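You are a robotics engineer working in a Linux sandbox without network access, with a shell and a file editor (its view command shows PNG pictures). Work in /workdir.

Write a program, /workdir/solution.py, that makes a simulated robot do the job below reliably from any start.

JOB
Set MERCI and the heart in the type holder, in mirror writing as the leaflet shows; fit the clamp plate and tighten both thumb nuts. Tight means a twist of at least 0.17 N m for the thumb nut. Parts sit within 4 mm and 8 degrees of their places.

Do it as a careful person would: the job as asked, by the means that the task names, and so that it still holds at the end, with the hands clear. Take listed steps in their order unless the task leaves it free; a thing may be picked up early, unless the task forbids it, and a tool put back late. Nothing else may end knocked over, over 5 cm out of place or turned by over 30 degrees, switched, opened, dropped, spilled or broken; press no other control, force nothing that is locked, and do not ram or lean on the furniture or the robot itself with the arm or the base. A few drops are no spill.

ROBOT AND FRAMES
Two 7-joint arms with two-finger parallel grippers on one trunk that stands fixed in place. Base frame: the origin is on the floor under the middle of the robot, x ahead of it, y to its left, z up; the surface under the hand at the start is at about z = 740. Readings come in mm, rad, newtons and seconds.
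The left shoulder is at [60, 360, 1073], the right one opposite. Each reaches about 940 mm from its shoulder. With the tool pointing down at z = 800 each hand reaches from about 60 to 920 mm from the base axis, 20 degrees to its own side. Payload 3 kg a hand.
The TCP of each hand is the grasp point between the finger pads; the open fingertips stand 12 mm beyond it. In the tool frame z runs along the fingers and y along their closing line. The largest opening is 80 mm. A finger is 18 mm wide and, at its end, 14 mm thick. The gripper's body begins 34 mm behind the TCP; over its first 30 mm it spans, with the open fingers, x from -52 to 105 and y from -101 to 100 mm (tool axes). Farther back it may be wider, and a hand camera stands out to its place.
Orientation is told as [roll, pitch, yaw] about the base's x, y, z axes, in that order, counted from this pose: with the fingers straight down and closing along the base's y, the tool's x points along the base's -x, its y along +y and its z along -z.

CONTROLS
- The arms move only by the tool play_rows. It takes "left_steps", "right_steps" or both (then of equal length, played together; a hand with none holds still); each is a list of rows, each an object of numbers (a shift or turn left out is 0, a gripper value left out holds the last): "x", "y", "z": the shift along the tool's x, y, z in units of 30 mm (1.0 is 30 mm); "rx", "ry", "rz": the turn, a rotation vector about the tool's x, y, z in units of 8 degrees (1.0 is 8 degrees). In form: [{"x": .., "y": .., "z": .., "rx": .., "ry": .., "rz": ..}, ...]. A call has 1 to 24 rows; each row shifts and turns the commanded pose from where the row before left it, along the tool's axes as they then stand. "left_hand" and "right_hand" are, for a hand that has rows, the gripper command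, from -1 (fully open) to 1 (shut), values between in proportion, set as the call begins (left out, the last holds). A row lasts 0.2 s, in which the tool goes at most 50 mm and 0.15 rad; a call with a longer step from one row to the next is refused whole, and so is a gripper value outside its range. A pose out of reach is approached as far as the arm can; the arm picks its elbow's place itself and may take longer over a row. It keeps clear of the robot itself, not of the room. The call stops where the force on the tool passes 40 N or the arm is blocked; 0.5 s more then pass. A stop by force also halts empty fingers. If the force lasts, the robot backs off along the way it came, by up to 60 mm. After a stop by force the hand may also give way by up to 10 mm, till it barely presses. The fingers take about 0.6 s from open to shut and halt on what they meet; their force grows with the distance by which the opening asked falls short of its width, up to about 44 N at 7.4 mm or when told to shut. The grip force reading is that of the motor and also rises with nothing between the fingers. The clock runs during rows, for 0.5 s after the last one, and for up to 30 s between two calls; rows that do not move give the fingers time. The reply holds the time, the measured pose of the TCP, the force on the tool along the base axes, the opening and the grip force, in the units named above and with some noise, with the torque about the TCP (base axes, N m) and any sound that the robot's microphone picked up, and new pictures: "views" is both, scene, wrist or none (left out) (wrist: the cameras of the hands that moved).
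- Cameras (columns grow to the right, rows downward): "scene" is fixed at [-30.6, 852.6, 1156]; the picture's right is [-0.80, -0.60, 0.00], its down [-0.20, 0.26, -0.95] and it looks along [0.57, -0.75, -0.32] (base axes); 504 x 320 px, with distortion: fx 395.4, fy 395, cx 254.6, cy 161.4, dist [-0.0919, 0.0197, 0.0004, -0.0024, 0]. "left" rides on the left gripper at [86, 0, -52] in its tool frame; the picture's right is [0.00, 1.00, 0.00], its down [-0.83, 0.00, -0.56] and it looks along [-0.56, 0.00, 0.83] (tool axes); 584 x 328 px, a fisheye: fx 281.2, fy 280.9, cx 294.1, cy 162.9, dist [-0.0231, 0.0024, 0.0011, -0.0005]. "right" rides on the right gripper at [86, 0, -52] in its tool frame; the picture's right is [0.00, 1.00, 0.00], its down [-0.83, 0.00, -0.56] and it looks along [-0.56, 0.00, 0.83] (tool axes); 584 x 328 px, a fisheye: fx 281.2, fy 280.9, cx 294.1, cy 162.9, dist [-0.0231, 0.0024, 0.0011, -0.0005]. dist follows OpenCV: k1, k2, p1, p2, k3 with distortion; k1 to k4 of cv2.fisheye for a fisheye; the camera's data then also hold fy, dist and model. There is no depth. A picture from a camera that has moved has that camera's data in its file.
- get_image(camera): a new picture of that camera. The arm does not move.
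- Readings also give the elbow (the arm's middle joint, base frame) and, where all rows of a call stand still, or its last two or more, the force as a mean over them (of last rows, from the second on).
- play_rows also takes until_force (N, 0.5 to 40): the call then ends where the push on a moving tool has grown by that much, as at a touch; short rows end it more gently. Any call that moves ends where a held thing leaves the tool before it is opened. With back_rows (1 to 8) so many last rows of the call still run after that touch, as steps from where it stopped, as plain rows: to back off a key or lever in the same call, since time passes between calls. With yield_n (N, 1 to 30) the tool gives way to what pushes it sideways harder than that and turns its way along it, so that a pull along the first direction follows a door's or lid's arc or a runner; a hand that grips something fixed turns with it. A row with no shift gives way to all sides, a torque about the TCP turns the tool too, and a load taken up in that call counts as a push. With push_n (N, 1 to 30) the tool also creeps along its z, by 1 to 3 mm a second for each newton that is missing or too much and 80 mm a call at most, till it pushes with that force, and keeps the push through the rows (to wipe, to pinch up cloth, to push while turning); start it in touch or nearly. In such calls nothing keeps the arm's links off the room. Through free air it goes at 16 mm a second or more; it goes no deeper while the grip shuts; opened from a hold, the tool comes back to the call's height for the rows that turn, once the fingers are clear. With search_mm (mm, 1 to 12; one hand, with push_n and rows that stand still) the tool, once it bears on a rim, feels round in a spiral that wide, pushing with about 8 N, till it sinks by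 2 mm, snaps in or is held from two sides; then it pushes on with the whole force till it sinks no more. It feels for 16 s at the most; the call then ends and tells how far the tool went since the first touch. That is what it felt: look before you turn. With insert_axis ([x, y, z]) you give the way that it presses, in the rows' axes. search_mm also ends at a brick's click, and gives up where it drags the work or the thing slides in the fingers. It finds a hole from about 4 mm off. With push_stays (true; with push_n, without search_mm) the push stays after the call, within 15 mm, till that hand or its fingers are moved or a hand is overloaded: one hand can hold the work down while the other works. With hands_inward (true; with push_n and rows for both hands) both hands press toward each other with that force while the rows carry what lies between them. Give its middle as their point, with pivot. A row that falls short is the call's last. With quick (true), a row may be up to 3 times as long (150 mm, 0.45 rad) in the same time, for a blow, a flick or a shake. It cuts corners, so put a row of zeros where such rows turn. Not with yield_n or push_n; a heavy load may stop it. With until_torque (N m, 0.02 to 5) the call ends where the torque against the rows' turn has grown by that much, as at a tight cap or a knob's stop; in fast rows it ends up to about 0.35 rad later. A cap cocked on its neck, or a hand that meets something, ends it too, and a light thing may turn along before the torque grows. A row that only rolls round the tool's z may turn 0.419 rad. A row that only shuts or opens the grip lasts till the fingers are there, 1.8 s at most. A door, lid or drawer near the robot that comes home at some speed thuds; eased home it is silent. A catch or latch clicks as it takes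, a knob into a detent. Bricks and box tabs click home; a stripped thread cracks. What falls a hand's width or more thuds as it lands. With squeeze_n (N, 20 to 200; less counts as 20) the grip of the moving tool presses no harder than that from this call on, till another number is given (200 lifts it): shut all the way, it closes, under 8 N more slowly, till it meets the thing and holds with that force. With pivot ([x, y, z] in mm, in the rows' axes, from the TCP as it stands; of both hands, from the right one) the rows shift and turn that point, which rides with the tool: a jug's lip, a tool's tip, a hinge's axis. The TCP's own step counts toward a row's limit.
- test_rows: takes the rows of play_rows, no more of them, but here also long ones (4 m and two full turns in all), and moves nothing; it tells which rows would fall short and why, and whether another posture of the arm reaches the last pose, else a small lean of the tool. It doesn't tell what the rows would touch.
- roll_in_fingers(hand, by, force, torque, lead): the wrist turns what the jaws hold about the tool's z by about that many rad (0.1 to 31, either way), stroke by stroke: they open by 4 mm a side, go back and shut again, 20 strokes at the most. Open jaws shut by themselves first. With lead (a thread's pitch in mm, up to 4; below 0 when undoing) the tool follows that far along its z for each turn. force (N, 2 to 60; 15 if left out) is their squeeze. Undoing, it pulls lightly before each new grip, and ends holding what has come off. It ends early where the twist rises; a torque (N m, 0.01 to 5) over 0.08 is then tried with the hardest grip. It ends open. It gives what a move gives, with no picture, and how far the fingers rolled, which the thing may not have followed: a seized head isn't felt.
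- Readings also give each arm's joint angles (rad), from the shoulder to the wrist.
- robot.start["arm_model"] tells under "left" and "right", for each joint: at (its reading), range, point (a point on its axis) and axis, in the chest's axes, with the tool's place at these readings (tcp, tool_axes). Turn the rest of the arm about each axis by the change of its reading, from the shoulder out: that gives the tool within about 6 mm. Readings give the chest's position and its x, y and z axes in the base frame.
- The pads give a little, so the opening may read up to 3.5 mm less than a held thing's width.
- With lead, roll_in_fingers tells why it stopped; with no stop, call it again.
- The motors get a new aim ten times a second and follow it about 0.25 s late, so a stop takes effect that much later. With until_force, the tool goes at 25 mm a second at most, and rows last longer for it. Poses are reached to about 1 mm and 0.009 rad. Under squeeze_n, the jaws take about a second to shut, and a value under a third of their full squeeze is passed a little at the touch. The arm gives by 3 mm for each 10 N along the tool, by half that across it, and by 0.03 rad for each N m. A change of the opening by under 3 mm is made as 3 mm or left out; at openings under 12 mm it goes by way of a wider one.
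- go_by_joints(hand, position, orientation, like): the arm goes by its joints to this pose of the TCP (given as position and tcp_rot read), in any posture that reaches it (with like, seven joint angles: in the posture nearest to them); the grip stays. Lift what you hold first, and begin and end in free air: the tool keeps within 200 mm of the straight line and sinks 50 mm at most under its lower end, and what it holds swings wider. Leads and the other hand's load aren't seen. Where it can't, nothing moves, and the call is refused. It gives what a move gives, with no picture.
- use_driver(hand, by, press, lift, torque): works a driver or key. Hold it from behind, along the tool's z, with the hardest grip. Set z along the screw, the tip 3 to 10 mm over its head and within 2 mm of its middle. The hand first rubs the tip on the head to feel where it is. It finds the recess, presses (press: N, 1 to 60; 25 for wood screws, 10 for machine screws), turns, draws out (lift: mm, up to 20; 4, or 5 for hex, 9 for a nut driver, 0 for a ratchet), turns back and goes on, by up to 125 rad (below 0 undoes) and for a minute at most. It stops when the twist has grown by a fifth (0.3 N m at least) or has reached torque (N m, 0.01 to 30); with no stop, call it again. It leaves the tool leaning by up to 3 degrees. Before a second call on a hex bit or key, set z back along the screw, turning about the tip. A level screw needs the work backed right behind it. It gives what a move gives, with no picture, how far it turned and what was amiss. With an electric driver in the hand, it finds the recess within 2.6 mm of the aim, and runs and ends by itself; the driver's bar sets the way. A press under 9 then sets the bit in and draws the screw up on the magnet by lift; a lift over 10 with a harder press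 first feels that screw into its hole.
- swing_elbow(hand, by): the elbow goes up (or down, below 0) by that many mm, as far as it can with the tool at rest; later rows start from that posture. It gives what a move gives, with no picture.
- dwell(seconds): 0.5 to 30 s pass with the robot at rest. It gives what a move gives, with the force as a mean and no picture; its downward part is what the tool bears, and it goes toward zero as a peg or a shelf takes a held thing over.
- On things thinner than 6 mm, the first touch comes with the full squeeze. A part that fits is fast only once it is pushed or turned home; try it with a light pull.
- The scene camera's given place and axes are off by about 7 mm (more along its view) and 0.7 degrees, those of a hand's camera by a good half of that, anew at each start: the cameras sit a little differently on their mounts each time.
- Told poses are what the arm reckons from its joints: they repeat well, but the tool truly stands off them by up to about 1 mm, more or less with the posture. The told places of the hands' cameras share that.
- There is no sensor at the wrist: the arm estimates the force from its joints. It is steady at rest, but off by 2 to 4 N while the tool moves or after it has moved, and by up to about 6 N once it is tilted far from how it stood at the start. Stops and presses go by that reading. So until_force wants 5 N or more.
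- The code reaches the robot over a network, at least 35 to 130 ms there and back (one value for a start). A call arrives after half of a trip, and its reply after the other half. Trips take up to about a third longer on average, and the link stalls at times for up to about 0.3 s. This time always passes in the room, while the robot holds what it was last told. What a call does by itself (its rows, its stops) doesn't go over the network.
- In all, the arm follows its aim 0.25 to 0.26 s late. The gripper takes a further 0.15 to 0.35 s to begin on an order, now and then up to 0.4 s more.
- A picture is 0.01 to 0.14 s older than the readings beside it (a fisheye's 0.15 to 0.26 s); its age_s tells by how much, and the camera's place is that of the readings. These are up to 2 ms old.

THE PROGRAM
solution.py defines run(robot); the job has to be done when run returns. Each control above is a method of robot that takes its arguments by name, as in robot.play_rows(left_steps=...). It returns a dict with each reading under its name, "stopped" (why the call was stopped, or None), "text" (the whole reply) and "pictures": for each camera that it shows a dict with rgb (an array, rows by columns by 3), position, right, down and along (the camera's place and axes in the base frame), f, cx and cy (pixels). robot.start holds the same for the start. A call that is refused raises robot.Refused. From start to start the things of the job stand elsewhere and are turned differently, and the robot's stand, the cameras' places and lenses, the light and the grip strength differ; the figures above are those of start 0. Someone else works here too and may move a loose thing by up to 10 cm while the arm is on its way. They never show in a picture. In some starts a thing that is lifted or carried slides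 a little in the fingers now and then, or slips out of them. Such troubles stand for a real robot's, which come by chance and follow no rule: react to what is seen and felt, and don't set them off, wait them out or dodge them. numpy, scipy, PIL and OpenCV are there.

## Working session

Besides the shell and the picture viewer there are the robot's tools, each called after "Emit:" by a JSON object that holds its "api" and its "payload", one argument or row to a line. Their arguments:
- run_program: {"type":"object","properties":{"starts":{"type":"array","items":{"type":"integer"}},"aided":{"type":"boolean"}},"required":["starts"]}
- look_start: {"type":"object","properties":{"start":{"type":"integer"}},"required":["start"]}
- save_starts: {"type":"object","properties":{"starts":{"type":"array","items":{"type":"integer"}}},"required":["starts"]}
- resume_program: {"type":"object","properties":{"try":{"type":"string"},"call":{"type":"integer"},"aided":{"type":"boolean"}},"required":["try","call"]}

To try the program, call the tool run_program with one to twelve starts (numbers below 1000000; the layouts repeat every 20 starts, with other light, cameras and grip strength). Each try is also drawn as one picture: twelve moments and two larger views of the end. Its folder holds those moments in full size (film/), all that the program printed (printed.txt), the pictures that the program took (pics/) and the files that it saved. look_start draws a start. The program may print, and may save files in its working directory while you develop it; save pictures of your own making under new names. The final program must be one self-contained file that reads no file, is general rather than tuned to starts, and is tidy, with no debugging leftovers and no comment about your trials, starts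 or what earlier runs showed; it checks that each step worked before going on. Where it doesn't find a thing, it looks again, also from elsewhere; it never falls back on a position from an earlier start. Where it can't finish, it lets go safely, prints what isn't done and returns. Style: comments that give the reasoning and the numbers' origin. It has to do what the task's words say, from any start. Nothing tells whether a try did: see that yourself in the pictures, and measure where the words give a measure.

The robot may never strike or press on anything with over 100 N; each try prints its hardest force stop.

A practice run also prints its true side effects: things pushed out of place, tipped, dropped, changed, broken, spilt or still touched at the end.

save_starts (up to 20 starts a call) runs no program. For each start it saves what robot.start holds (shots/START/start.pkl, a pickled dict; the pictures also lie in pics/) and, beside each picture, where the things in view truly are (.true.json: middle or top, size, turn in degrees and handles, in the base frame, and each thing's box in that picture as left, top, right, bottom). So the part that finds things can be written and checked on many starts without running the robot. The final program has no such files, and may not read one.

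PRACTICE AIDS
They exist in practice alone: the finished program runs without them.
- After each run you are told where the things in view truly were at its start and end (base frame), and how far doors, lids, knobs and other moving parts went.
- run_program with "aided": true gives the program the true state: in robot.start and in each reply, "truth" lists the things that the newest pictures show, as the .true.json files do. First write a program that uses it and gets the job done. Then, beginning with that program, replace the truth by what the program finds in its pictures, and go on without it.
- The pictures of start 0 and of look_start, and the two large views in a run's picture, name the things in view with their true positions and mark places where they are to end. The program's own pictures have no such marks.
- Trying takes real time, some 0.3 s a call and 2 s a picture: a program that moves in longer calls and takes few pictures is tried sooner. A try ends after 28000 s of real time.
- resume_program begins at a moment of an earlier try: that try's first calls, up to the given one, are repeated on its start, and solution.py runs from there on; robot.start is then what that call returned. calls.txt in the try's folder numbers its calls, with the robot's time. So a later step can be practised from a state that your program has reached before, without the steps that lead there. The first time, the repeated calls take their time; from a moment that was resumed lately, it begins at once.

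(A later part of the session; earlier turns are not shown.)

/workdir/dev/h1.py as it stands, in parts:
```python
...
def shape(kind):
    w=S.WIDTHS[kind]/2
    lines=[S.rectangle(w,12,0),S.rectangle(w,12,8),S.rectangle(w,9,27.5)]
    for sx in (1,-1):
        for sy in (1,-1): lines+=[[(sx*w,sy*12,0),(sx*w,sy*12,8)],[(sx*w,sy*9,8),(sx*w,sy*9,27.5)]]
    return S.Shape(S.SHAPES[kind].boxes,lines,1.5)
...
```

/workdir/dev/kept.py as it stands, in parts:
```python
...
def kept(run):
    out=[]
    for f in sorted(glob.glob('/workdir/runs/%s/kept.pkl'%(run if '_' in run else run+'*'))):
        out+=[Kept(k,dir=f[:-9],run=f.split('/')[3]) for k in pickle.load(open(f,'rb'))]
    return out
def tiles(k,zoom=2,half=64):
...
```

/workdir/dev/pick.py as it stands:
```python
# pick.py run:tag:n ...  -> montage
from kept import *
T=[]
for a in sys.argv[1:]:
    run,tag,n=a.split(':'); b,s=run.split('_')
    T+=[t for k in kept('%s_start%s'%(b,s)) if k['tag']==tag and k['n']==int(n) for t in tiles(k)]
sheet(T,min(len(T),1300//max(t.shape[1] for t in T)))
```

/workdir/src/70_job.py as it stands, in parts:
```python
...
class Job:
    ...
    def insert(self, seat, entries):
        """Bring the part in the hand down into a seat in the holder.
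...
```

Emit:
{"api": "run_program", "payload": {
  "starts": [0,7,9,11,13,17,1,2,6,16],
  "aided": true
}}

```text
start 0: the program ran to its end; ended at 858 s after 476 calls; force stops 0; side effects: none; picture: runs/024_start0/film.png
truly, at the start (base frame, mm): type holder middle [425.0, 50.0, 757.0], turned 175.0 degrees; heart stamp middle [608.0, 388.0, 754.0], turned -32.0 degrees; letter i stamp middle [516.0, 157.0, 745.0], turned 161.0 degrees; letter c stamp middle [374.0, 367.0, 748.0], turned -144.0 degrees; letter r stamp middle [326.0, 371.0, 754.0], turned 9.0 degrees; letter e stamp middle [569.0, 151.0, 754.0], turned 7.0 degrees; letter m stamp middle [357.0, 241.0, 754.0], turned -110.0 degrees; clamp plate middle [399.0, -195.0, 756.0], turned -93.0 degrees; thumb nut middle [465.0, -220.0, 746.0], turned -122.0 degrees; thumb nut middle [560.0, 4.0, 746.0], turned -81.0 degrees; clamp rest middle [369.0, -194.0, 747.0], turned -93.0 degrees; leaflet middle [715.0, 33.0, 873.0], turned -85.0 degrees; letter a stamp middle [424.0, 311.0, 760.0], turned -90.0 degrees; small flower middle [368.0, 593.0, 758.0], turned -56.0 degrees; small flower middle [434.0, 627.0, 758.0], turned -22.0 degrees; letter l stamp middle [486.0, 259.0, 760.0], turned -90.0 degrees
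truly, at the end (base frame, mm): type holder middle [423.0, 50.0, 757.0], turned 175.0 degrees; heart stamp middle [464.0, 98.0, 766.0], turned 175.0 degrees; letter i stamp middle [447.0, 99.0, 766.0], turned 175.0 degrees; letter c stamp middle [434.0, 100.0, 766.0], turned 175.0 degrees; letter r stamp middle [419.0, 101.0, 766.0], turned 175.0 degrees; letter e stamp middle [406.0, 103.0, 766.0], turned 175.0 degrees; letter m stamp middle [390.0, 104.0, 766.0], turned 175.0 degrees; clamp plate middle [428.0, 101.0, 762.0], turned -5.0 degrees; thumb nut middle [495.0, 94.0, 776.0], turned -124.0 degrees; thumb nut middle [360.0, 106.0, 776.0], turned -79.0 degrees; letter l stamp middle [486.0, 259.0, 760.0], turned -90.0 degrees; type board middle [455.0, 285.0, 743.0], turned -90.0 degrees; leaflet middle [715.0, 33.0, 873.0], turned -85.0 degrees; letter a stamp middle [424.0, 311.0, 760.0], turned -90.0 degrees; clamp rest middle [369.0, -194.0, 747.0], turned -93.0 degrees; keychain bar middle [465.0, -770.0, 814.0], turned -90.0 degrees
Trying to set the stamp M: the M does not sit right.
Trying to set the stamp I: the right arm did not get where it was sent (stopped in row 4 (right hand): the held thing left the tool; the commanded pose is now the measured one).
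Trying to set the stamp heart: the left arm did not get where it was sent (stopped in row 4 (left hand): the held thing left the tool; the commanded pose is now the measured one).
ABORTED

start 7: the program ran to its end; ended at 740 s after 423 calls; force stops 0; side effects: none; picture: runs/024_start7/film.png
truly, at the start (base frame, mm): type holder middle [316.0, -73.0, 757.0], turned -86.0 degrees; heart stamp middle [517.0, 184.0, 754.0], turned 6.0 degrees; letter i stamp middle [440.0, 305.0, 745.0], turned 141.0 degrees; letter c stamp middle [465.0, 55.0, 754.0], turned 103.0 degrees; letter r stamp middle [481.0, -115.0, 754.0], turned 81.0 degrees; letter e stamp middle [276.0, 131.0, 760.0], turned -140.0 degrees; letter m stamp middle [492.0, 123.0, 754.0], turned -63.0 degrees; clamp plate middle [372.0, -304.0, 756.0], turned -69.0 degrees; thumb nut middle [525.0, -258.0, 746.0], turned -52.0 degrees; thumb nut middle [286.0, -347.0, 750.0], turned 100.0 degrees; clamp rest middle [344.0, -315.0, 747.0], turned -69.0 degrees; letter l stamp middle [365.0, 189.0, 760.0], turned -101.0 degrees; type board middle [340.0, 221.0, 743.0], turned -101.0 degrees; letter a stamp middle [314.0, 252.0, 760.0], turned -101.0 degrees; leaflet middle [686.0, -111.0, 873.0], turned -94.0 degrees; spacer bead middle [432.0, -579.0, 750.0], turned -90.0 degrees
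truly, at the end (base frame, mm): type holder middle [317.0, -77.0, 757.0], turned -86.0 degrees; heart stamp middle [264.0, -45.0, 766.0], turned -85.0 degrees; letter i stamp middle [265.0, -62.0, 766.0], turned -85.0 degrees; letter c stamp middle [267.0, -75.0, 766.0], turned -85.0 degrees; letter r stamp middle [268.0, -90.0, 766.0], turned -85.0 degrees; letter e stamp middle [268.0, -103.0, 766.0], turned -86.0 degrees; letter m stamp middle [270.0, -119.0, 766.0], turned -86.0 degrees; clamp plate middle [266.0, -81.0, 762.0], turned 95.0 degrees; thumb nut middle [262.0, -13.0, 776.0], turned 3.0 degrees; thumb nut middle [272.0, -149.0, 776.0], turned 156.0 degrees; letter l stamp middle [365.0, 189.0, 760.0], turned -101.0 degrees; type board middle [340.0, 221.0, 743.0], turned -101.0 degrees; letter a stamp middle [314.0, 252.0, 760.0], turned -101.0 degrees; clamp rest middle [344.0, -315.0, 747.0], turned -69.0 degrees; small flower middle [317.0, 625.0, 758.0], turned -90.0 degrees; small flower middle [384.0, 592.0, 758.0], turned -39.0 degrees
Trying to set the stamp M: not all stamps and nuts were found.
Trying to set the stamp E: the E does not sit right.
Trying to set the stamp C: the C does not sit right.
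ABORTED

start 9: the program ran to its end; ended at 739 s after 452 calls; force stops 0; side effects: none; picture: runs/024_start9/film.png
truly, at the start (base frame, mm): type holder middle [485.0, 63.0, 757.0], turned -176.0 degrees; heart stamp middle [614.0, 191.0, 754.0], turned -3.0 degrees; letter i stamp middle [375.0, 267.0, 754.0], turned 3.0 degrees; letter c stamp middle [532.0, 284.0, 760.0], turned -146.0 degrees; letter r stamp middle [380.0, 396.0, 754.0], turned -149.0 degrees; letter e stamp middle [455.0, 415.0, 760.0], turned -77.0 degrees; letter m stamp middle [597.0, 413.0, 754.0], turned -75.0 degrees; clamp plate middle [525.0, -137.0, 756.0], turned -93.0 degrees; thumb nut middle [405.0, -282.0, 746.0], turned -103.0 degrees; thumb nut middle [623.0, -168.0, 746.0], turned -172.0 degrees; letter a stamp middle [467.0, 366.0, 760.0], turned -88.0 degrees; letter l stamp middle [530.0, 316.0, 760.0], turned -88.0 degrees; type board middle [498.0, 341.0, 743.0], turned -88.0 degrees; clamp rest middle [495.0, -136.0, 747.0], turned -93.0 degrees; leaflet middle [774.0, 147.0, 873.0], turned -94.0 degrees; small flower middle [418.0, 643.0, 758.0], turned -56.0 degrees
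truly, at the end (base frame, mm): type holder middle [482.0, 63.0, 757.0], turned -176.0 degrees; heart stamp middle [515.0, 116.0, 766.0], turned -176.0 degrees; letter i stamp middle [498.0, 115.0, 766.0], turned 4.0 degrees; letter c stamp middle [484.0, 114.0, 766.0], turned -176.0 degrees; letter r stamp middle [470.0, 112.0, 766.0], turned -176.0 degrees; letter e stamp middle [457.0, 111.0, 766.0], turned -176.0 degrees; letter m stamp middle [441.0, 111.0, 766.0], turned -176.0 degrees; clamp plate middle [513.0, -29.0, 748.0], turned -126.0 degrees; thumb nut middle [405.0, -282.0, 746.0], turned -103.0 degrees; thumb nut middle [623.0, -168.0, 746.0], turned -172.0 degrees; letter l stamp middle [530.0, 316.0, 760.0], turned -88.0 degrees; type board middle [498.0, 341.0, 743.0], turned -88.0 degrees; letter a stamp middle [467.0, 366.0, 760.0], turned -88.0 degrees; clamp rest middle [495.0, -136.0, 747.0], turned -93.0 degrees; leaflet middle [774.0, 147.0, 873.0], turned -94.0 degrees; small flower middle [418.0, 643.0, 758.0], turned -56.0 degrees
Trying to fit the clamp plate: the left arm did not get where it was sent (stopped in row 3 (left hand): the held thing left the tool; the commanded pose is now the measured one).
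Trying to fit the clamp plate: the right arm did not get where it was sent (stopped in row 7 (right hand): the held thing left the tool; the commanded pose is now the measured one).
Trying to fit the clamp plate: no hand can take the plate.
Trying to fit the clamp plate: no hand can take the plate.
Trying to fit the clamp plate: no hand can take the plate.
Trying to fit the clamp plate: no hand can take the plate.
ABORTED

start 11: the program ran to its end; ended at 451 s after 257 calls; force stops 0; side effects: none; picture: runs/024_start11/film.png
truly, at the start (base frame, mm): type holder middle [559.0, 84.0, 757.0], turned 12.0 degrees; heart stamp middle [387.0, 122.0, 754.0], turned -39.0 degrees; letter i stamp middle [360.0, -11.0, 754.0], turned -54.0 degrees; letter c stamp middle [584.0, 336.0, 754.0], turned 89.0 degrees; letter r stamp middle [386.0, 320.0, 754.0], turned 37.0 degrees; letter e stamp middle [467.0, 282.0, 760.0], turned 172.0 degrees; letter m stamp middle [641.0, 408.0, 754.0], turned 166.0 degrees; clamp plate middle [593.0, -164.0, 756.0], turned -86.0 degrees; thumb nut middle [412.0, -42.0, 746.0], turned 142.0 degrees; thumb nut middle [552.0, -266.0, 750.0], turned 90.0 degrees; letter a stamp middle [455.0, 331.0, 760.0], turned -87.0 degrees; type board middle [487.0, 307.0, 743.0], turned -87.0 degrees; letter l stamp middle [520.0, 282.0, 760.0], turned -87.0 degrees; leaflet middle [804.0, 88.0, 873.0], turned -85.0 degrees; clamp rest middle [563.0, -166.0, 747.0], turned -86.0 degrees; small flower middle [417.0, 643.0, 758.0], turned -56.0 degrees
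truly, at the end (base frame, mm): type holder middle [560.0, 84.0, 757.0], turned 12.0 degrees; heart stamp middle [536.0, 27.0, 766.0], turned 12.0 degrees; letter i stamp middle [552.0, 30.0, 766.0], turned 12.0 degrees; letter c stamp middle [565.0, 33.0, 766.0], turned 12.0 degrees; letter r stamp middle [579.0, 36.0, 766.0], turned 12.0 degrees; letter e stamp middle [593.0, 39.0, 766.0], turned 12.0 degrees; letter m stamp middle [608.0, 42.0, 766.0], turned 12.0 degrees; clamp plate middle [572.0, 34.0, 762.0], turned -168.0 degrees; thumb nut middle [637.0, 49.0, 776.0], turned 135.0 degrees; thumb nut middle [504.0, 20.0, 776.0], turned 165.0 degrees; clamp rest middle [563.0, -166.0, 747.0], turned -86.0 degrees; letter l stamp middle [520.0, 282.0, 760.0], turned -87.0 degrees; type board middle [487.0, 307.0, 743.0], turned -87.0 degrees; leaflet middle [804.0, 88.0, 873.0], turned -85.0 degrees
ABORTED

start 13: the program ran to its end; ended at 619 s after 373 calls; force stops 0; side effects: none; picture: runs/024_start13/film.png
truly, at the start (base frame, mm): type holder middle [466.0, 2.0, 757.0], turned -86.0 degrees; heart stamp middle [544.0, 400.0, 754.0], turned -147.0 degrees; letter i stamp middle [326.0, -54.0, 754.0], turned -32.0 degrees; letter c stamp middle [686.0, 230.0, 754.0], turned -26.0 degrees; letter r stamp middle [567.0, 251.0, 754.0], turned 119.0 degrees; letter e stamp middle [538.0, 141.0, 754.0], turned 8.0 degrees; letter m stamp middle [530.0, 201.0, 754.0], turned -162.0 degrees; clamp plate middle [505.0, -292.0, 756.0], turned -100.0 degrees; thumb nut middle [362.0, -233.0, 746.0], turned -78.0 degrees; thumb nut middle [546.0, -152.0, 746.0], turned -164.0 degrees; leaflet middle [707.0, -45.0, 873.0],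 turned -88.0 degrees; letter l stamp middle [486.0, 209.0, 760.0], turned -90.0 degrees; letter a stamp middle [424.0, 261.0, 760.0], turned -90.0 degrees; type board middle [455.0, 235.0, 743.0], turned -90.0 degrees; clamp rest middle [476.0, -286.0, 747.0], turned -100.0 degrees; small flower middle [434.0, 577.0, 758.0], turned -22.0 degrees
truly, at the end (base frame, mm): type holder middle [466.0, 2.0, 757.0], turned -86.0 degrees; heart stamp middle [544.0, 400.0, 754.0], turned -147.0 degrees; letter i stamp middle [326.0, -54.0, 754.0], turned -32.0 degrees; letter c stamp middle [406.0, 32.0, 766.0], turned 4.0 degrees; letter r stamp middle [416.0, -11.0, 766.0], turned -86.0 degrees; letter e stamp middle [418.0, -24.0, 766.0], turned -86.0 degrees; letter m stamp middle [419.0, -40.0, 766.0], turned -86.0 degrees; clamp plate middle [505.0, -292.0, 756.0], turned -100.0 degrees; thumb nut middle [362.0, -233.0, 746.0], turned -78.0 degrees; thumb nut middle [546.0, -152.0, 746.0], turned -164.0 degrees; letter l stamp middle [486.0, 209.0, 760.0], turned -90.0 degrees; type board middle [455.0, 235.0, 743.0], turned -90.0 degrees; letter a stamp middle [424.0, 261.0, 760.0], turned -90.0 degrees; clamp rest middle [476.0, -286.0, 747.0], turned -100.0 degrees; leaflet middle [707.0, -45.0, 873.0], turned -88.0 degrees; small flower middle [367.0, 675.0, 758.0], turned -90.0 degrees
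Trying to set the stamp C: the left arm did not get where it was sent (stopped in row 20 (left hand): the held thing left the tool; the commanded pose is now the measured one).
Trying to set the stamp C: the right arm did not get where it was sent (stopped in row 8 (right hand): the held thing left the tool; the commanded pose is now the measured one).
Trying to set the stamp C: no hand can take the C.
Trying to set the stamp C: no hand can take the C.
Trying to set the stamp C: no hand can take the C.
Trying to set the stamp C: no hand can take the C.
ABORTED

start 17: the program ran to its end; ended at 594 s after 315 calls; force stops 0; side effects: none; picture: runs/024_start17/film.png
truly, at the start (base frame, mm): type holder middle [448.0, 75.0, 757.0], turned -83.0 degrees; heart stamp middle [261.0, 300.0, 754.0], turned -67.0 degrees; letter i stamp middle [540.0, 347.0, 754.0], turned -168.0 degrees; letter c stamp middle [252.0, 132.0, 754.0], turned -41.0 degrees; letter r stamp middle [437.0, 199.0, 754.0], turned -9.0 degrees; letter e stamp middle [542.0, 416.0, 754.0], turned 76.0 degrees; letter m stamp middle [302.0, 36.0, 754.0], turned -86.0 degrees; clamp plate middle [425.0, -172.0, 756.0], turned -55.0 degrees; thumb nut middle [244.0, 58.0, 746.0], turned 10.0 degrees; thumb nut middle [319.0, -166.0, 751.0], turned -92.0 degrees; letter a stamp middle [374.0, 361.0, 760.0], turned -90.0 degrees; letter l stamp middle [436.0, 309.0, 760.0], turned -90.0 degrees; type board middle [405.0, 335.0, 743.0], turned -90.0 degrees; leaflet middle [715.0, 96.0, 873.0], turned -106.0 degrees; small flower middle [384.0, 677.0, 758.0], turned -22.0 degrees; small flower middle [317.0, 643.0, 758.0], turned -56.0 degrees
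truly, at the end (base frame, mm): type holder middle [441.0, 69.0, 757.0], turned -80.0 degrees; heart stamp middle [385.0, 95.0, 766.0], turned -80.0 degrees; letter i stamp middle [388.0, 79.0, 766.0], turned -80.0 degrees; letter c stamp middle [390.0, 66.0, 766.0], turned -80.0 degrees; letter r stamp middle [393.0, 52.0, 766.0], turned -80.0 degrees; letter e stamp middle [395.0, 39.0, 766.0], turned -80.0 degrees; letter m stamp middle [398.0, 23.0, 766.0], turned -79.0 degrees; clamp plate middle [391.0, 59.0, 762.0], turned -79.0 degrees; thumb nut middle [403.0, -7.0, 776.0], turned -4.0 degrees; thumb nut middle [379.0, 127.0, 776.0], turned -63.0 degrees; letter l stamp middle [436.0, 309.0, 760.0], turned -90.0 degrees; type board middle [405.0, 335.0, 743.0], turned -90.0 degrees; letter a stamp middle [374.0, 361.0, 760.0], turned -90.0 degrees; clamp rest middle [400.0, -189.0, 747.0], turned -55.0 degrees; leaflet middle [715.0, 96.0, 873.0], turned -106.0 degrees; small flower middle [317.0, 643.0, 758.0], turned -56.0 degrees
Trying to put thumb nut 1 on its stud: the right arm did not get where it was sent (None).
ABORTED

start 1: the program ran to its end; ended at 759 s after 451 calls; force stops 0; side effects: none; picture: runs/024_start1/film.png
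truly, at the start (base frame, mm): type holder middle [544.0, -11.0, 757.0], turned 10.0 degrees; heart stamp middle [465.0, 426.0, 754.0], turned -38.0 degrees; letter i stamp middle [383.0, 284.0, 754.0], turned -177.0 degrees; letter c stamp middle [352.0, 106.0, 754.0], turned 37.0 degrees; letter r stamp middle [714.0, 151.0, 754.0], turned -150.0 degrees; letter e stamp middle [400.0, 152.0, 754.0], turned -31.0 degrees; letter m stamp middle [687.0, 282.0, 754.0], turned 74.0 degrees; clamp plate middle [595.0, -258.0, 756.0], turned -77.0 degrees; thumb nut middle [408.0, -134.0, 746.0], turned -173.0 degrees; thumb nut middle [408.0, -244.0, 746.0], turned -163.0 degrees; letter a stamp middle [474.0, 261.0, 760.0], turned -90.0 degrees; leaflet middle [785.0, -104.0, 873.0], turned -82.0 degrees; letter l stamp middle [536.0, 209.0, 760.0], turned -90.0 degrees; type board middle [505.0, 235.0, 743.0], turned -90.0 degrees; clamp rest middle [566.0, -265.0, 747.0], turned -77.0 degrees; small flower middle [417.0, 543.0, 758.0], turned -56.0 degrees
truly, at the end (base frame, mm): type holder middle [546.0, -9.0, 757.0], turned 9.0 degrees; heart stamp middle [518.0, -65.0, 766.0], turned 9.0 degrees; letter i stamp middle [534.0, -62.0, 766.0], turned -171.0 degrees; letter c stamp middle [547.0, -60.0, 766.0], turned 9.0 degrees; letter r stamp middle [562.0, -58.0, 766.0], turned 9.0 degrees; letter e stamp middle [575.0, -56.0, 766.0], turned 9.0 degrees; letter m stamp middle [591.0, -54.0, 766.0], turned 9.0 degrees; clamp plate middle [553.0, -60.0, 762.0], turned 9.0 degrees; thumb nut middle [486.0, -69.0, 776.0], turned 176.0 degrees; thumb nut middle [621.0, -49.0, 776.0], turned -174.0 degrees; clamp rest middle [566.0, -265.0, 747.0], turned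 -77.0 degrees; letter l stamp middle [536.0, 209.0, 760.0], turned -90.0 degrees; leaflet middle [785.0, -104.0, 873.0], turned -82.0 degrees; type board middle [505.0, 235.0, 743.0], turned -90.0 degrees; letter a stamp middle [474.0, 261.0, 760.0], turned -90.0 degrees; new bead middle [478.0, -691.0, 757.0], turned -90.0 degrees
Trying to set the stamp M: not all stamps and nuts were found.
Trying to set the stamp M: the M does not sit right.
Trying to set the stamp E: the right arm did not get where it was sent (stopped in row 4 (right hand): the held thing left the tool; the commanded pose is now the measured one).
Trying to set the stamp R: the R does not sit right.
ABORTED

start 2: the program ran to its end; ended at 407 s after 251 calls; force stops 0; side effects: none; picture: runs/024_start2/film.png
truly, at the start (base frame, mm): type holder middle [589.0, -143.0, 757.0], turned -173.0 degrees; heart stamp middle [467.0, 122.0, 754.0], turned -144.0 degrees; letter i stamp middle [649.0, 94.0, 760.0], turned 76.0 degrees; letter c stamp middle [658.0, 11.0, 760.0], turned -149.0 degrees; letter r stamp middle [498.0, 52.0, 754.0], turned 101.0 degrees; letter e stamp middle [719.0, 6.0, 754.0], turned 48.0 degrees; letter m stamp middle [594.0, 264.0, 754.0], turned 9.0 degrees; clamp plate middle [596.0, -409.0, 756.0], turned -73.0 degrees; thumb nut middle [743.0, -392.0, 746.0], turned 124.0 degrees; thumb nut middle [658.0, -272.0, 746.0], turned -179.0 degrees; letter a stamp middle [574.0, 111.0, 760.0], turned -90.0 degrees; letter l stamp middle [636.0, 59.0, 760.0], turned -90.0 degrees; type board middle [605.0, 85.0, 743.0], turned -90.0 degrees; clamp rest middle [568.0, -418.0, 747.0], turned -73.0 degrees; small flower middle [584.0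, 426.0, 758.0], turned -22.0 degrees; small flower middle [518.0, 393.0, 758.0], turned -56.0 degrees
truly, at the end (base frame, mm): type holder middle [585.0, -144.0, 757.0], turned -173.0 degrees; heart stamp middle [614.0, -89.0, 766.0], turned -173.0 degrees; letter i stamp middle [598.0, -91.0, 766.0], turned 7.0 degrees; letter c stamp middle [585.0, -93.0, 766.0], turned -173.0 degrees; letter r stamp middle [570.0, -95.0, 766.0], turned -173.0 degrees; letter e stamp middle [557.0, -96.0, 766.0], turned -173.0 degrees; letter m stamp middle [541.0, -98.0, 766.0], turned -173.0 degrees; clamp plate middle [580.0, -93.0, 762.0], turned 7.0 degrees; thumb nut middle [646.0, -85.0, 776.0], turned 116.0 degrees; thumb nut middle [512.0, -102.0, 776.0], turned -176.0 degrees; letter l stamp middle [636.0, 59.0, 760.0], turned -90.0 degrees; type board middle [605.0, 85.0, 743.0], turned -90.0 degrees; letter a stamp middle [574.0, 111.0, 760.0], turned -90.0 degrees; leaflet middle [885.0, -103.0, 873.0], turned -100.0 degrees; clamp rest middle [568.0, -418.0, 747.0], turned -73.0 degrees; small flower middle [517.0, 525.0, 758.0], turned -90.0 degrees
ABORTED

start 6: the program ran to its end; ended at 497 s after 273 calls; force stops 0; side effects: none; picture: runs/024_start6/film.png
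truly, at the start (base frame, mm): type holder middle [412.0, -98.0, 757.0], turned -108.0 degrees; heart stamp middle [409.0, 118.0, 760.0], turned -112.0 degrees; letter i stamp middle [299.0, 159.0, 754.0], turned 60.0 degrees; letter c stamp middle [335.0, 89.0, 754.0], turned 18.0 degrees; letter r stamp middle [491.0, 227.0, 760.0], turned 101.0 degrees; letter e stamp middle [583.0, -11.0, 754.0], turned 120.0 degrees; letter m stamp middle [554.0, 299.0, 754.0], turned 119.0 degrees; clamp plate middle [513.0, -375.0, 756.0], turned -67.0 degrees; thumb nut middle [355.0, -280.0, 746.0], turned 128.0 degrees; thumb nut middle [562.0, -240.0, 746.0], turned 1.0 degrees; leaflet middle [740.0, -149.0, 873.0], turned -84.0 degrees; small flower middle [434.0, 477.0, 758.0], turned -22.0 degrees; small flower middle [368.0, 443.0, 758.0], turned -56.0 degrees; small flower middle [434.0, 542.0, 758.0], turned -39.0 degrees; small peg board middle [400.0, 510.0, 750.0], turned -90.0 degrees; small flower middle [367.0, 509.0, 758.0], turned -73.0 degrees
truly, at the end (base frame, mm): type holder middle [405.0, -109.0, 757.0], turned -109.0 degrees; heart stamp middle [369.0, -59.0, 766.0], turned -109.0 degrees; letter i stamp middle [363.0, -74.0, 766.0], turned 71.0 degrees; letter c stamp middle [359.0, -87.0, 766.0], turned -109.0 degrees; letter r stamp middle [354.0, -101.0, 766.0], turned -109.0 degrees; letter e stamp middle [350.0, -113.0, 766.0], turned -109.0 degrees; letter m stamp middle [344.0, -128.0, 766.0], turned -109.0 degrees; clamp plate middle [357.0, -93.0, 762.0], turned -109.0 degrees; thumb nut middle [379.0, -28.0, 776.0], turned 145.0 degrees; thumb nut middle [335.0, -157.0, 776.0], turned 15.0 degrees; letter l stamp middle [486.0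, 109.0, 760.0], turned -90.0 degrees; type board middle [455.0, 135.0, 743.0], turned -90.0 degrees; leaflet middle [740.0, -149.0, 873.0], turned -84.0 degrees; clamp rest middle [485.0, -387.0, 747.0], turned -67.0 degrees; bag handle middle [545.0, 720.0, 759.0], turned -90.0 degrees
ABORTED

start 16: the program ran to its end; ended at 602 s after 362 calls; force stops 0; side effects: none; picture: runs/024_start16/film.png
truly, at the start (base frame, mm): type holder middle [516.0, -15.0, 757.0], turned -13.0 degrees; heart stamp middle [497.0, 140.0, 754.0], turned 64.0 degrees; letter i stamp middle [519.0, 382.0, 754.0], turned -160.0 degrees; letter c stamp middle [455.0, 346.0, 754.0], turned -38.0 degrees; letter r stamp middle [511.0, 289.0, 747.0], turned -157.0 degrees; letter e stamp middle [445.0, 111.0, 754.0], turned -66.0 degrees; letter m stamp middle [397.0, 156.0, 754.0], turned 12.0 degrees; clamp plate middle [542.0, -246.0, 756.0], turned -112.0 degrees; thumb nut middle [647.0, -107.0, 746.0], turned 93.0 degrees; thumb nut middle [703.0, -145.0, 746.0], turned -36.0 degrees; clamp rest middle [514.0, -234.0, 747.0], turned -112.0 degrees; letter a stamp middle [567.0, 245.0, 760.0], turned -83.0 degrees; small flower middle [468.0, 543.0, 758.0], turned -56.0 degrees; small flower middle [534.0, 576.0, 758.0], turned -22.0 degrees; type board middle [601.0, 223.0, 743.0], turned -83.0 degrees; small flower middle [467.0, 609.0, 758.0], turned -73.0 degrees
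truly, at the end (base frame, mm): type holder middle [517.0, -16.0, 757.0], turned -13.0 degrees; heart stamp middle [470.0, -57.0, 766.0], turned -13.0 degrees; letter i stamp middle [487.0, -61.0, 766.0], turned 168.0 degrees; letter c stamp middle [500.0, -64.0, 766.0], turned -12.0 degrees; letter r stamp middle [514.0, -67.0, 766.0], turned -13.0 degrees; letter e stamp middle [527.0, -70.0, 766.0], turned -13.0 degrees; letter m stamp middle [542.0, -73.0, 766.0], turned -13.0 degrees; clamp plate middle [506.0, -65.0, 762.0], turned 168.0 degrees; thumb nut middle [439.0, -50.0, 776.0], turned 95.0 degrees; thumb nut middle [572.0, -80.0, 776.0], turned -37.0 degrees; clamp rest middle [514.0, -234.0, 747.0], turned -112.0 degrees; letter l stamp middle [635.0, 202.0, 760.0], turned -83.0 degrees; type board middle [601.0, 223.0, 743.0], turned -83.0 degrees; letter a stamp middle [567.0, 245.0, 760.0], turned -83.0 degrees; small flower middle [467.0, 675.0, 758.0], turned -90.0 degrees; small flower middle [467.0, 609.0, 758.0], turned -73.0 degrees
Trying to set the stamp E: the E does not sit right.
Trying to fit the clamp plate: the left arm did not get where it was sent (None).
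ABORTED
```

```bash
cd /workdir; awk '$1>=205 && $1<=360' runs/024_start9/log.txt | grep -v "in place" | cut -c1-190; echo; awk '$1>=145 && $1<=290' runs/024_start13/log.txt | grep -v "in place" | cut -c1-190; grep -h "real time" runs/024*/log.txt; grep -c -E "swing|unwind" runs/024*/log.txt
```

```text
 206   360 hold I 0.84 [-0.8 0.1 0.0 -0.0 -0.0 0.0] 17.40
 208   363 hold I 0.77 [-0.0 0.0 0.0 -0.0 -0.0 0.0] 17.40
 208   363 holder 0.85 [-0.0 -0.7 -0.0 0.0 -0.0 -0.5]
 211   368 press I 29.00 -0.18 [-0.3 0.3 9.3] [0.7 -0.5 -0.2]
 213   371 press I 7.50 0.02 [-0.6 -0.2 0.0] [-0.7 -0.6 4.3]
 217   377 holder 0.88 [2.1 -0.2 -0.0 0.0 -0.0 -0.1]
 217   377 STEP set the stamp heart
 217   377 plan heart True left [613.3 190.8 770.5 -1.4 0.0 -0.0] [514.0 116.1 782.5 -176.1 -0.0 0.0] [0.0 0.0 30.5]
 221   386 last look heart True 0.87 0.92 [0.0 0.4 0.0 0.0 0.0 -3.3]
 224   391 grip 17.40 18.00 [-0.8 -0.3 -1.7 -0.2 0.1 -0.1]
 226   393 hold heart 0.77 [-0.8 0.0 0.1 -0.0 -0.0 0.0] 17.40
 228   399 hold heart 0.88 [0.1 0.0 0.0 -0.0 -0.0 0.0] 17.40
 228   399 holder 0.94 [-0.8 0.9 -0.0 0.0 -0.0 0.6]
 231   405 press heart 29.00 -0.49 [-2.2 0.2 9.0] [2.3 0.0 -2.1]
 233   408 press heart 7.50 0.01 [0.1 -0.0 0.0] [1.4 -1.9 0.4]
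 235   410 holder 0.92 [0.1 0.2 -0.0 0.0 0.0 -0.1]
 235   410 STEP fit the clamp plate
 235   410 plan plate True left [524.6 -137.6 767.0 -92.6 0.0 -0.0] [479.0 112.7 772.5 -175.6 -0.0 0.0] [0.0 0.0 13.0]
 238   415 last look plate True 0.93 0.00 [-0.0 0.7 -0.0 -0.0 0.0 0.4]
 241   421 grip 39.50 40.00 [-0.7 -0.1 0.7 -0.1 -0.0 0.1]
 242   422    stopped: play_rows stopped in row 3 (left hand): the held thing left the tool; the commanded pose is now the measured one
 242   422 PRINT Trying to fit the clamp plate: the left arm did not get where it was sent (stopped in row 3 (left hand): the held thing left the tool; the commanded pose is now the measured
 280   472 find holder 0.98 [478.7 112.9 740.0] -175.97
 284   485 plate 0.96 0.93 [523.6 -137.9 753.5] [523.6 -137.7 754.0] 1.38
 286   489 swing right [339.8 -670.1 1119.6 -20.0 0.0 0.1] [-103.9 -485.9 1326.0] [22.0 -317.7 1394.6]
 287   491 unwind right [339.8 -670.1 1119.6 -20.0 0.0 0.1] [-5.1 -4.5 -2.9 23.9 -1.3 12.0 -3.8]
 302   526 examine [529.0 -95.0 750.0] L False 0.60 0.61 [522.9 -101.7 764.5] -54.23 90.00
 302   526 STEP fit the clamp plate
 302   526 plan plate True right [523.6 -137.7 767.0 87.5 -0.0 0.0] [478.7 112.9 772.5 4.0 0.0 0.0] [0.0 0.0 13.0]
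 305   531 last look plate True 0.89 0.00 [-0.7 0.2 -0.0 0.0 -0.0 -0.1]
 308   536 grip 39.50 40.00 [-0.4 0.3 -0.0 -0.0 0.1 -0.0]
 310   538 hold plate 0.85 [-0.3 -0.0 0.7 -0.0 -0.6 -0.0] 39.50
 312   540    stopped: play_rows stopped in row 7 (right hand): the held thing left the tool; the commanded pose is now the measured one
 312   540 PRINT Trying to fit the clamp plate: the right arm did not get where it was sent (stopped in row 7 (right hand): the held thing left the tool; the commanded pose is now the measur
 316   547 unwind right [339.8 -670.0 1119.9 -20.0 -0.1 -0.0] [15.7 5.5 -25.1 23.8 3.4 12.4 -7.8]
 347   588 find holder 0.96 [478.5 112.8 740.0] -176.04
 351   600 plate 0.91 0.55 [512.3 -28.8 744.6] [511.4 -29.6 746.0] 3.28
 351   600 STEP fit the clamp plate
 351   600 PRINT Trying to fit the clamp plate: no hand can take the plate.
 354   607 swing right [339.9 -670.0 1119.9 -20.0 -0.0 0.0] [-117.9 -527.8 1289.0] [21.7 -317.4 1394.5]

 147   270 last look C True 0.81 0.88 [0.0 0.0 0.0 0.0 -0.0 1.6]
 150   276 grip 15.20 15.50 [0.9 -0.9 -0.4 -0.1 -0.0 -0.1]
 152   278 hold C 0.85 [0.2 -0.2 0.0 0.0 -0.0 -0.0] 15.20
 154   283    stopped: play_rows stopped in row 20 (left hand): the held thing left the tool; the commanded pose is now the measured one
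 154   283 PRINT Trying to set the stamp C: the left arm did not get where it was sent (stopped in row 20 (left hand): the held thing left the tool; the commanded pose is now the measured on
 158   292 swing left [340.0 670.1 1120.0 20.0 0.0 0.0] [259.1 201.0 1277.2] [21.6 317.7 1394.4]
 159   294 unwind left [340.0 670.1 1120.0 20.0 0.0 0.0] [-11.3 -4.5 2.6 23.8 1.2 11.9 -5.9]
 190   334 find holder 0.84 [416.2 -2.0 740.0] -86.20
 194   341 examine [337.0 37.0 750.0] C True 0.83 0.88 [336.3 38.6 753.8] -32.40 0.00
 198   349 examine [505.0 -332.0 750.0] L False 0.09 0.45 [503.6 -364.3 751.4] -174.70 45.04
 198   349 STEP set the stamp C
 198   349 plan C True right [333.8 40.2 768.5 147.6 0.0 0.0] [415.3 11.7 780.5 93.8 -0.0 0.0] [-3.0 0.0 28.5]
 201   355 last look C True 0.83 0.62 [0.4 0.2 -0.0 0.0 -0.0 1.6]
 204   360 grip 17.50 18.00 [0.4 -0.2 0.7 -0.2 -0.1 -0.2]
 206   363 hold C 0.91 [-1.6 0.1 0.0 -0.0 -0.0 0.0] 17.50
 208   365    stopped: play_rows stopped in row 8 (right hand): the held thing left the tool; the commanded pose is now the measured one
 208   365 PRINT Trying to set the stamp C: the right arm did not get where it was sent (stopped in row 8 (right hand): the held thing left the tool; the commanded pose is now the measured o
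 242   410 find holder 0.79 [416.2 -2.4 740.0] -86.06
 250   425 examine [412.0 28.0 750.0] C True 0.74 0.90 [405.0 31.2 765.9] -4.79 71.32
 254   433 examine [502.0 -335.0 750.0] heart False 0.00 0.60 [499.2 -318.4 723.9] -10.96 36.40
 254   433 STEP set the stamp C
 254   433 PRINT Trying to set the stamp C: no hand can take the C.
 257   442 swing right [339.8 -670.0 1119.8 -20.1 0.0 0.0] [-117.9 -532.8 1285.9] [21.9 -317.5 1394.5]
 258   443 unwind right [339.8 -670.0 1119.8 -20.1 0.0 0.0] [-28.5 7.8 22.3 23.5 -6.0 13.8 0.3]
 289   488 find holder 0.86 [416.3 -2.3 740.0] -86.06
 476   858 real time 814.37 in calls 673.51 MB 481
 451   759 real time 754.64 in calls 630.64 MB 442
 257   451 real time 472.69 in calls 384.31 MB 433
 373   619 real time 602.52 in calls 471.33 MB 426
 362   602 real time 608.89 in calls 491.75 MB 455
 315   594 real time 627.79 in calls 525.65 MB 397
 251   407 real time 446.59 in calls 360.56 MB 431
 273   497 real time 529.92 in calls 439.82 MB 427
 423   740 real time 706.33 in calls 594.67 MB 460
 452   739 real time 703.64 in calls 567.40 MB 436
runs/024_start0/log.txt:11
runs/024_start1/log.txt:5
runs/024_start11/log.txt:3
runs/024_start13/log.txt:7
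runs/024_start16/log.txt:6
runs/024_start17/log.txt:10
runs/024_start2/log.txt:2
runs/024_start6/log.txt:5
runs/024_start7/log.txt:15
runs/024_start9/log.txt:9
```

```bash
cd /workdir && for s in 0 7 1 16; do grep -B3 "not sit right" runs/024_start$s/log.txt | grep -E "in place| holder" | cut -c1-150; done; grep -B8 "(None)" runs/024_start1[67]/log.txt | cut -c13-200; grep -H " search " runs/024*/log.txt | cut -c1-140
```

```text
 129   256 holder 0.70 [-1.6 -0.3 -0.0 0.0 0.0 0.0]
 129   256 in place M 0.00 0.25 [-0.6 0.4 -0.0 -0.0 0.0 0.8]
 199   350 holder 0.96 [2.0 0.3 -0.0 -0.0 -0.0 0.1]
 199   350 in place E 0.00 0.60 [-0.6 -0.6 0.0 0.0 0.0 0.0]
 273   478 holder 0.96 [1.8 -0.6 -0.0 -0.0 -0.0 0.1]
 273   478 in place C 0.00 0.53 [-0.6 0.4 0.0 0.0 0.0 0.0]
 166   296 holder 0.90 [5.5 -0.3 -0.0 -0.0 0.0 0.3]
 166   296 in place M 0.00 0.76 [-4.4 0.4 -0.0 -0.0 -0.0 -0.0]
 308   515 holder 0.88 [1.4 0.3 -0.0 -0.0 0.0 -0.0]
 308   515 in place R 0.00 0.55 [-0.4 -0.3 -0.0 -0.0 -0.0 -0.8]
 146   261 holder 0.90 [0.2 0.3 -0.0 0.0 -0.0 -0.2]
 146   261 in place E 0.00 0.58 [0.3 -0.1 -0.0 0.0 0.0 0.0]
rt16/log.txt- 270   464 hold heart 0.90 [0.0 -0.0 -0.0 0.0 0.0 0.0] 17.40
rt16/log.txt- 270   464 holder 0.89 [-0.1 0.0 -0.0 -0.0 0.0 0.0]
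rt16/log.txt- 273   470 press heart 29.00 -0.64 [-2.4 -0.3 8.9] [1.9 -0.1 -0.9]
rt16/log.txt- 275   473 press heart 7.50 0.06 [0.3 -0.2 0.1] [1.0 0.5 0.7]
rt16/log.txt- 277   476 holder 0.86 [-0.2 0.5 -0.0 -0.0 0.0 0.3]
rt16/log.txt- 277   476 in place heart 0.00 0.97 [-0.7 -0.3 -0.0 -0.0 0.0 -0.8]
rt16/log.txt- 277   476 STEP fit the clamp plate
rt16/log.txt- 277   476 plan plate True right [541.2 -245.9 767.0 67.5 -0.0 0.0] [505.1 -64.9 772.5 -12.8 -0.0 -0.0] [0.0 0.0 13.0]
rt16/log.txt: 279   481 PRINT Trying to fit the clamp plate: the left arm did not get where it was sent (None).

rt17/log.txt- 230   425 press plate 21.50 0.05 [0.5 -0.3 17.6] [-0.8 1.1 -1.1]
rt17/log.txt- 232   427 press plate 15.50 14.35 [-0.7 -0.3 14.4] [-0.5 5.3 -3.1]
rt17/log.txt- 233   445 search None ['the right tool went since the first touch: [-5.2, 0.0, -0.8]', 'chest position: [0.0, -0.0, 1072.9]', 'chest axes: [[1.0, 0.0, -0.0001], [0.0, 1.0, 0.
rt17/log.txt- 234   446 press plate 15.50 -1.05 [-0.6 -5.3 -1.0] [3.5 0.4 5.9]
rt17/log.txt- 236   450 holder 0.80 [0.4 0.8 -0.0 0.0 -0.0 2.3]
rt17/log.txt- 236   450 in place plate 0.96 0.00 [0.2 -0.6 -0.0 -0.0 0.0 0.1]
rt17/log.txt- 236   450 STEP put thumb nut 1 on its stud
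rt17/log.txt- 236   450 plan nut True left [242.4 60.0 754.5 -45.4 10.0 0.0] [404.3 -1.0 785.5 -80.8 10.0 0.0] [-2.0 0.0 14.5]
rt17/log.txt: 238   455 PRINT Trying to put thumb nut 1 on its stud: the right arm did not get where it was sent (None).
runs/024_start1/log.txt: 448   755 search None ['the left tool went since the first touch: [-1.3, 3.6, -0.5]', 'chest position: [0.1, 0.2, 1
runs/024_start17/log.txt: 233   445 search None ['the right tool went since the first touch: [-5.2, 0.0, -0.8]', 'chest position: [0.0, -0.0
runs/024_start17/log.txt: 312   590 search None ['the right tool went since the first touch: [-3.7, -4.2, -3.6]', 'chest position: [-0.2, -0
runs/024_start6/log.txt: 256   471 search None ['the right tool went since the first touch: [-7.6, -1.5, -4.1]', 'chest position: [-0.1, -0.
```

```bash
cd /workdir && python3 dev/pick.py 024_9:plate:351 024_13:examine:250 024_0:place:129 024_7:place:199 024_7:place:273 024_1:place:166 024_1:place:308 024_16:place:146 && python3 - <<'EOF'
import sys; sys.path.insert(0,'/workdir/dev')
from kept import *
T=[]
for a in '024_9:plate:351 024_13:examine:250 024_0:place:129 024_7:place:199 024_7:place:273 024_1:place:166 024_1:place:308 024_16:place:146'.split():
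    run,tag,n=a.split(':'); b,s=run.split('_')
    T+=[t for k in kept('%s_start%s'%(b,s)) if k['tag']==tag and k['n']==int(n) for t in tiles(k)]
W=1280; rows=[np.hstack(T[:2]),np.hstack(T[2:7]),np.hstack(T[7:12])]
cv2.imwrite('/workdir/pics/m1.png',np.vstack([np.pad(r,((0,0),(0,W-r.shape[1]),(0,0))) for r in rows]))
EOF
```

```text
(no output)
```

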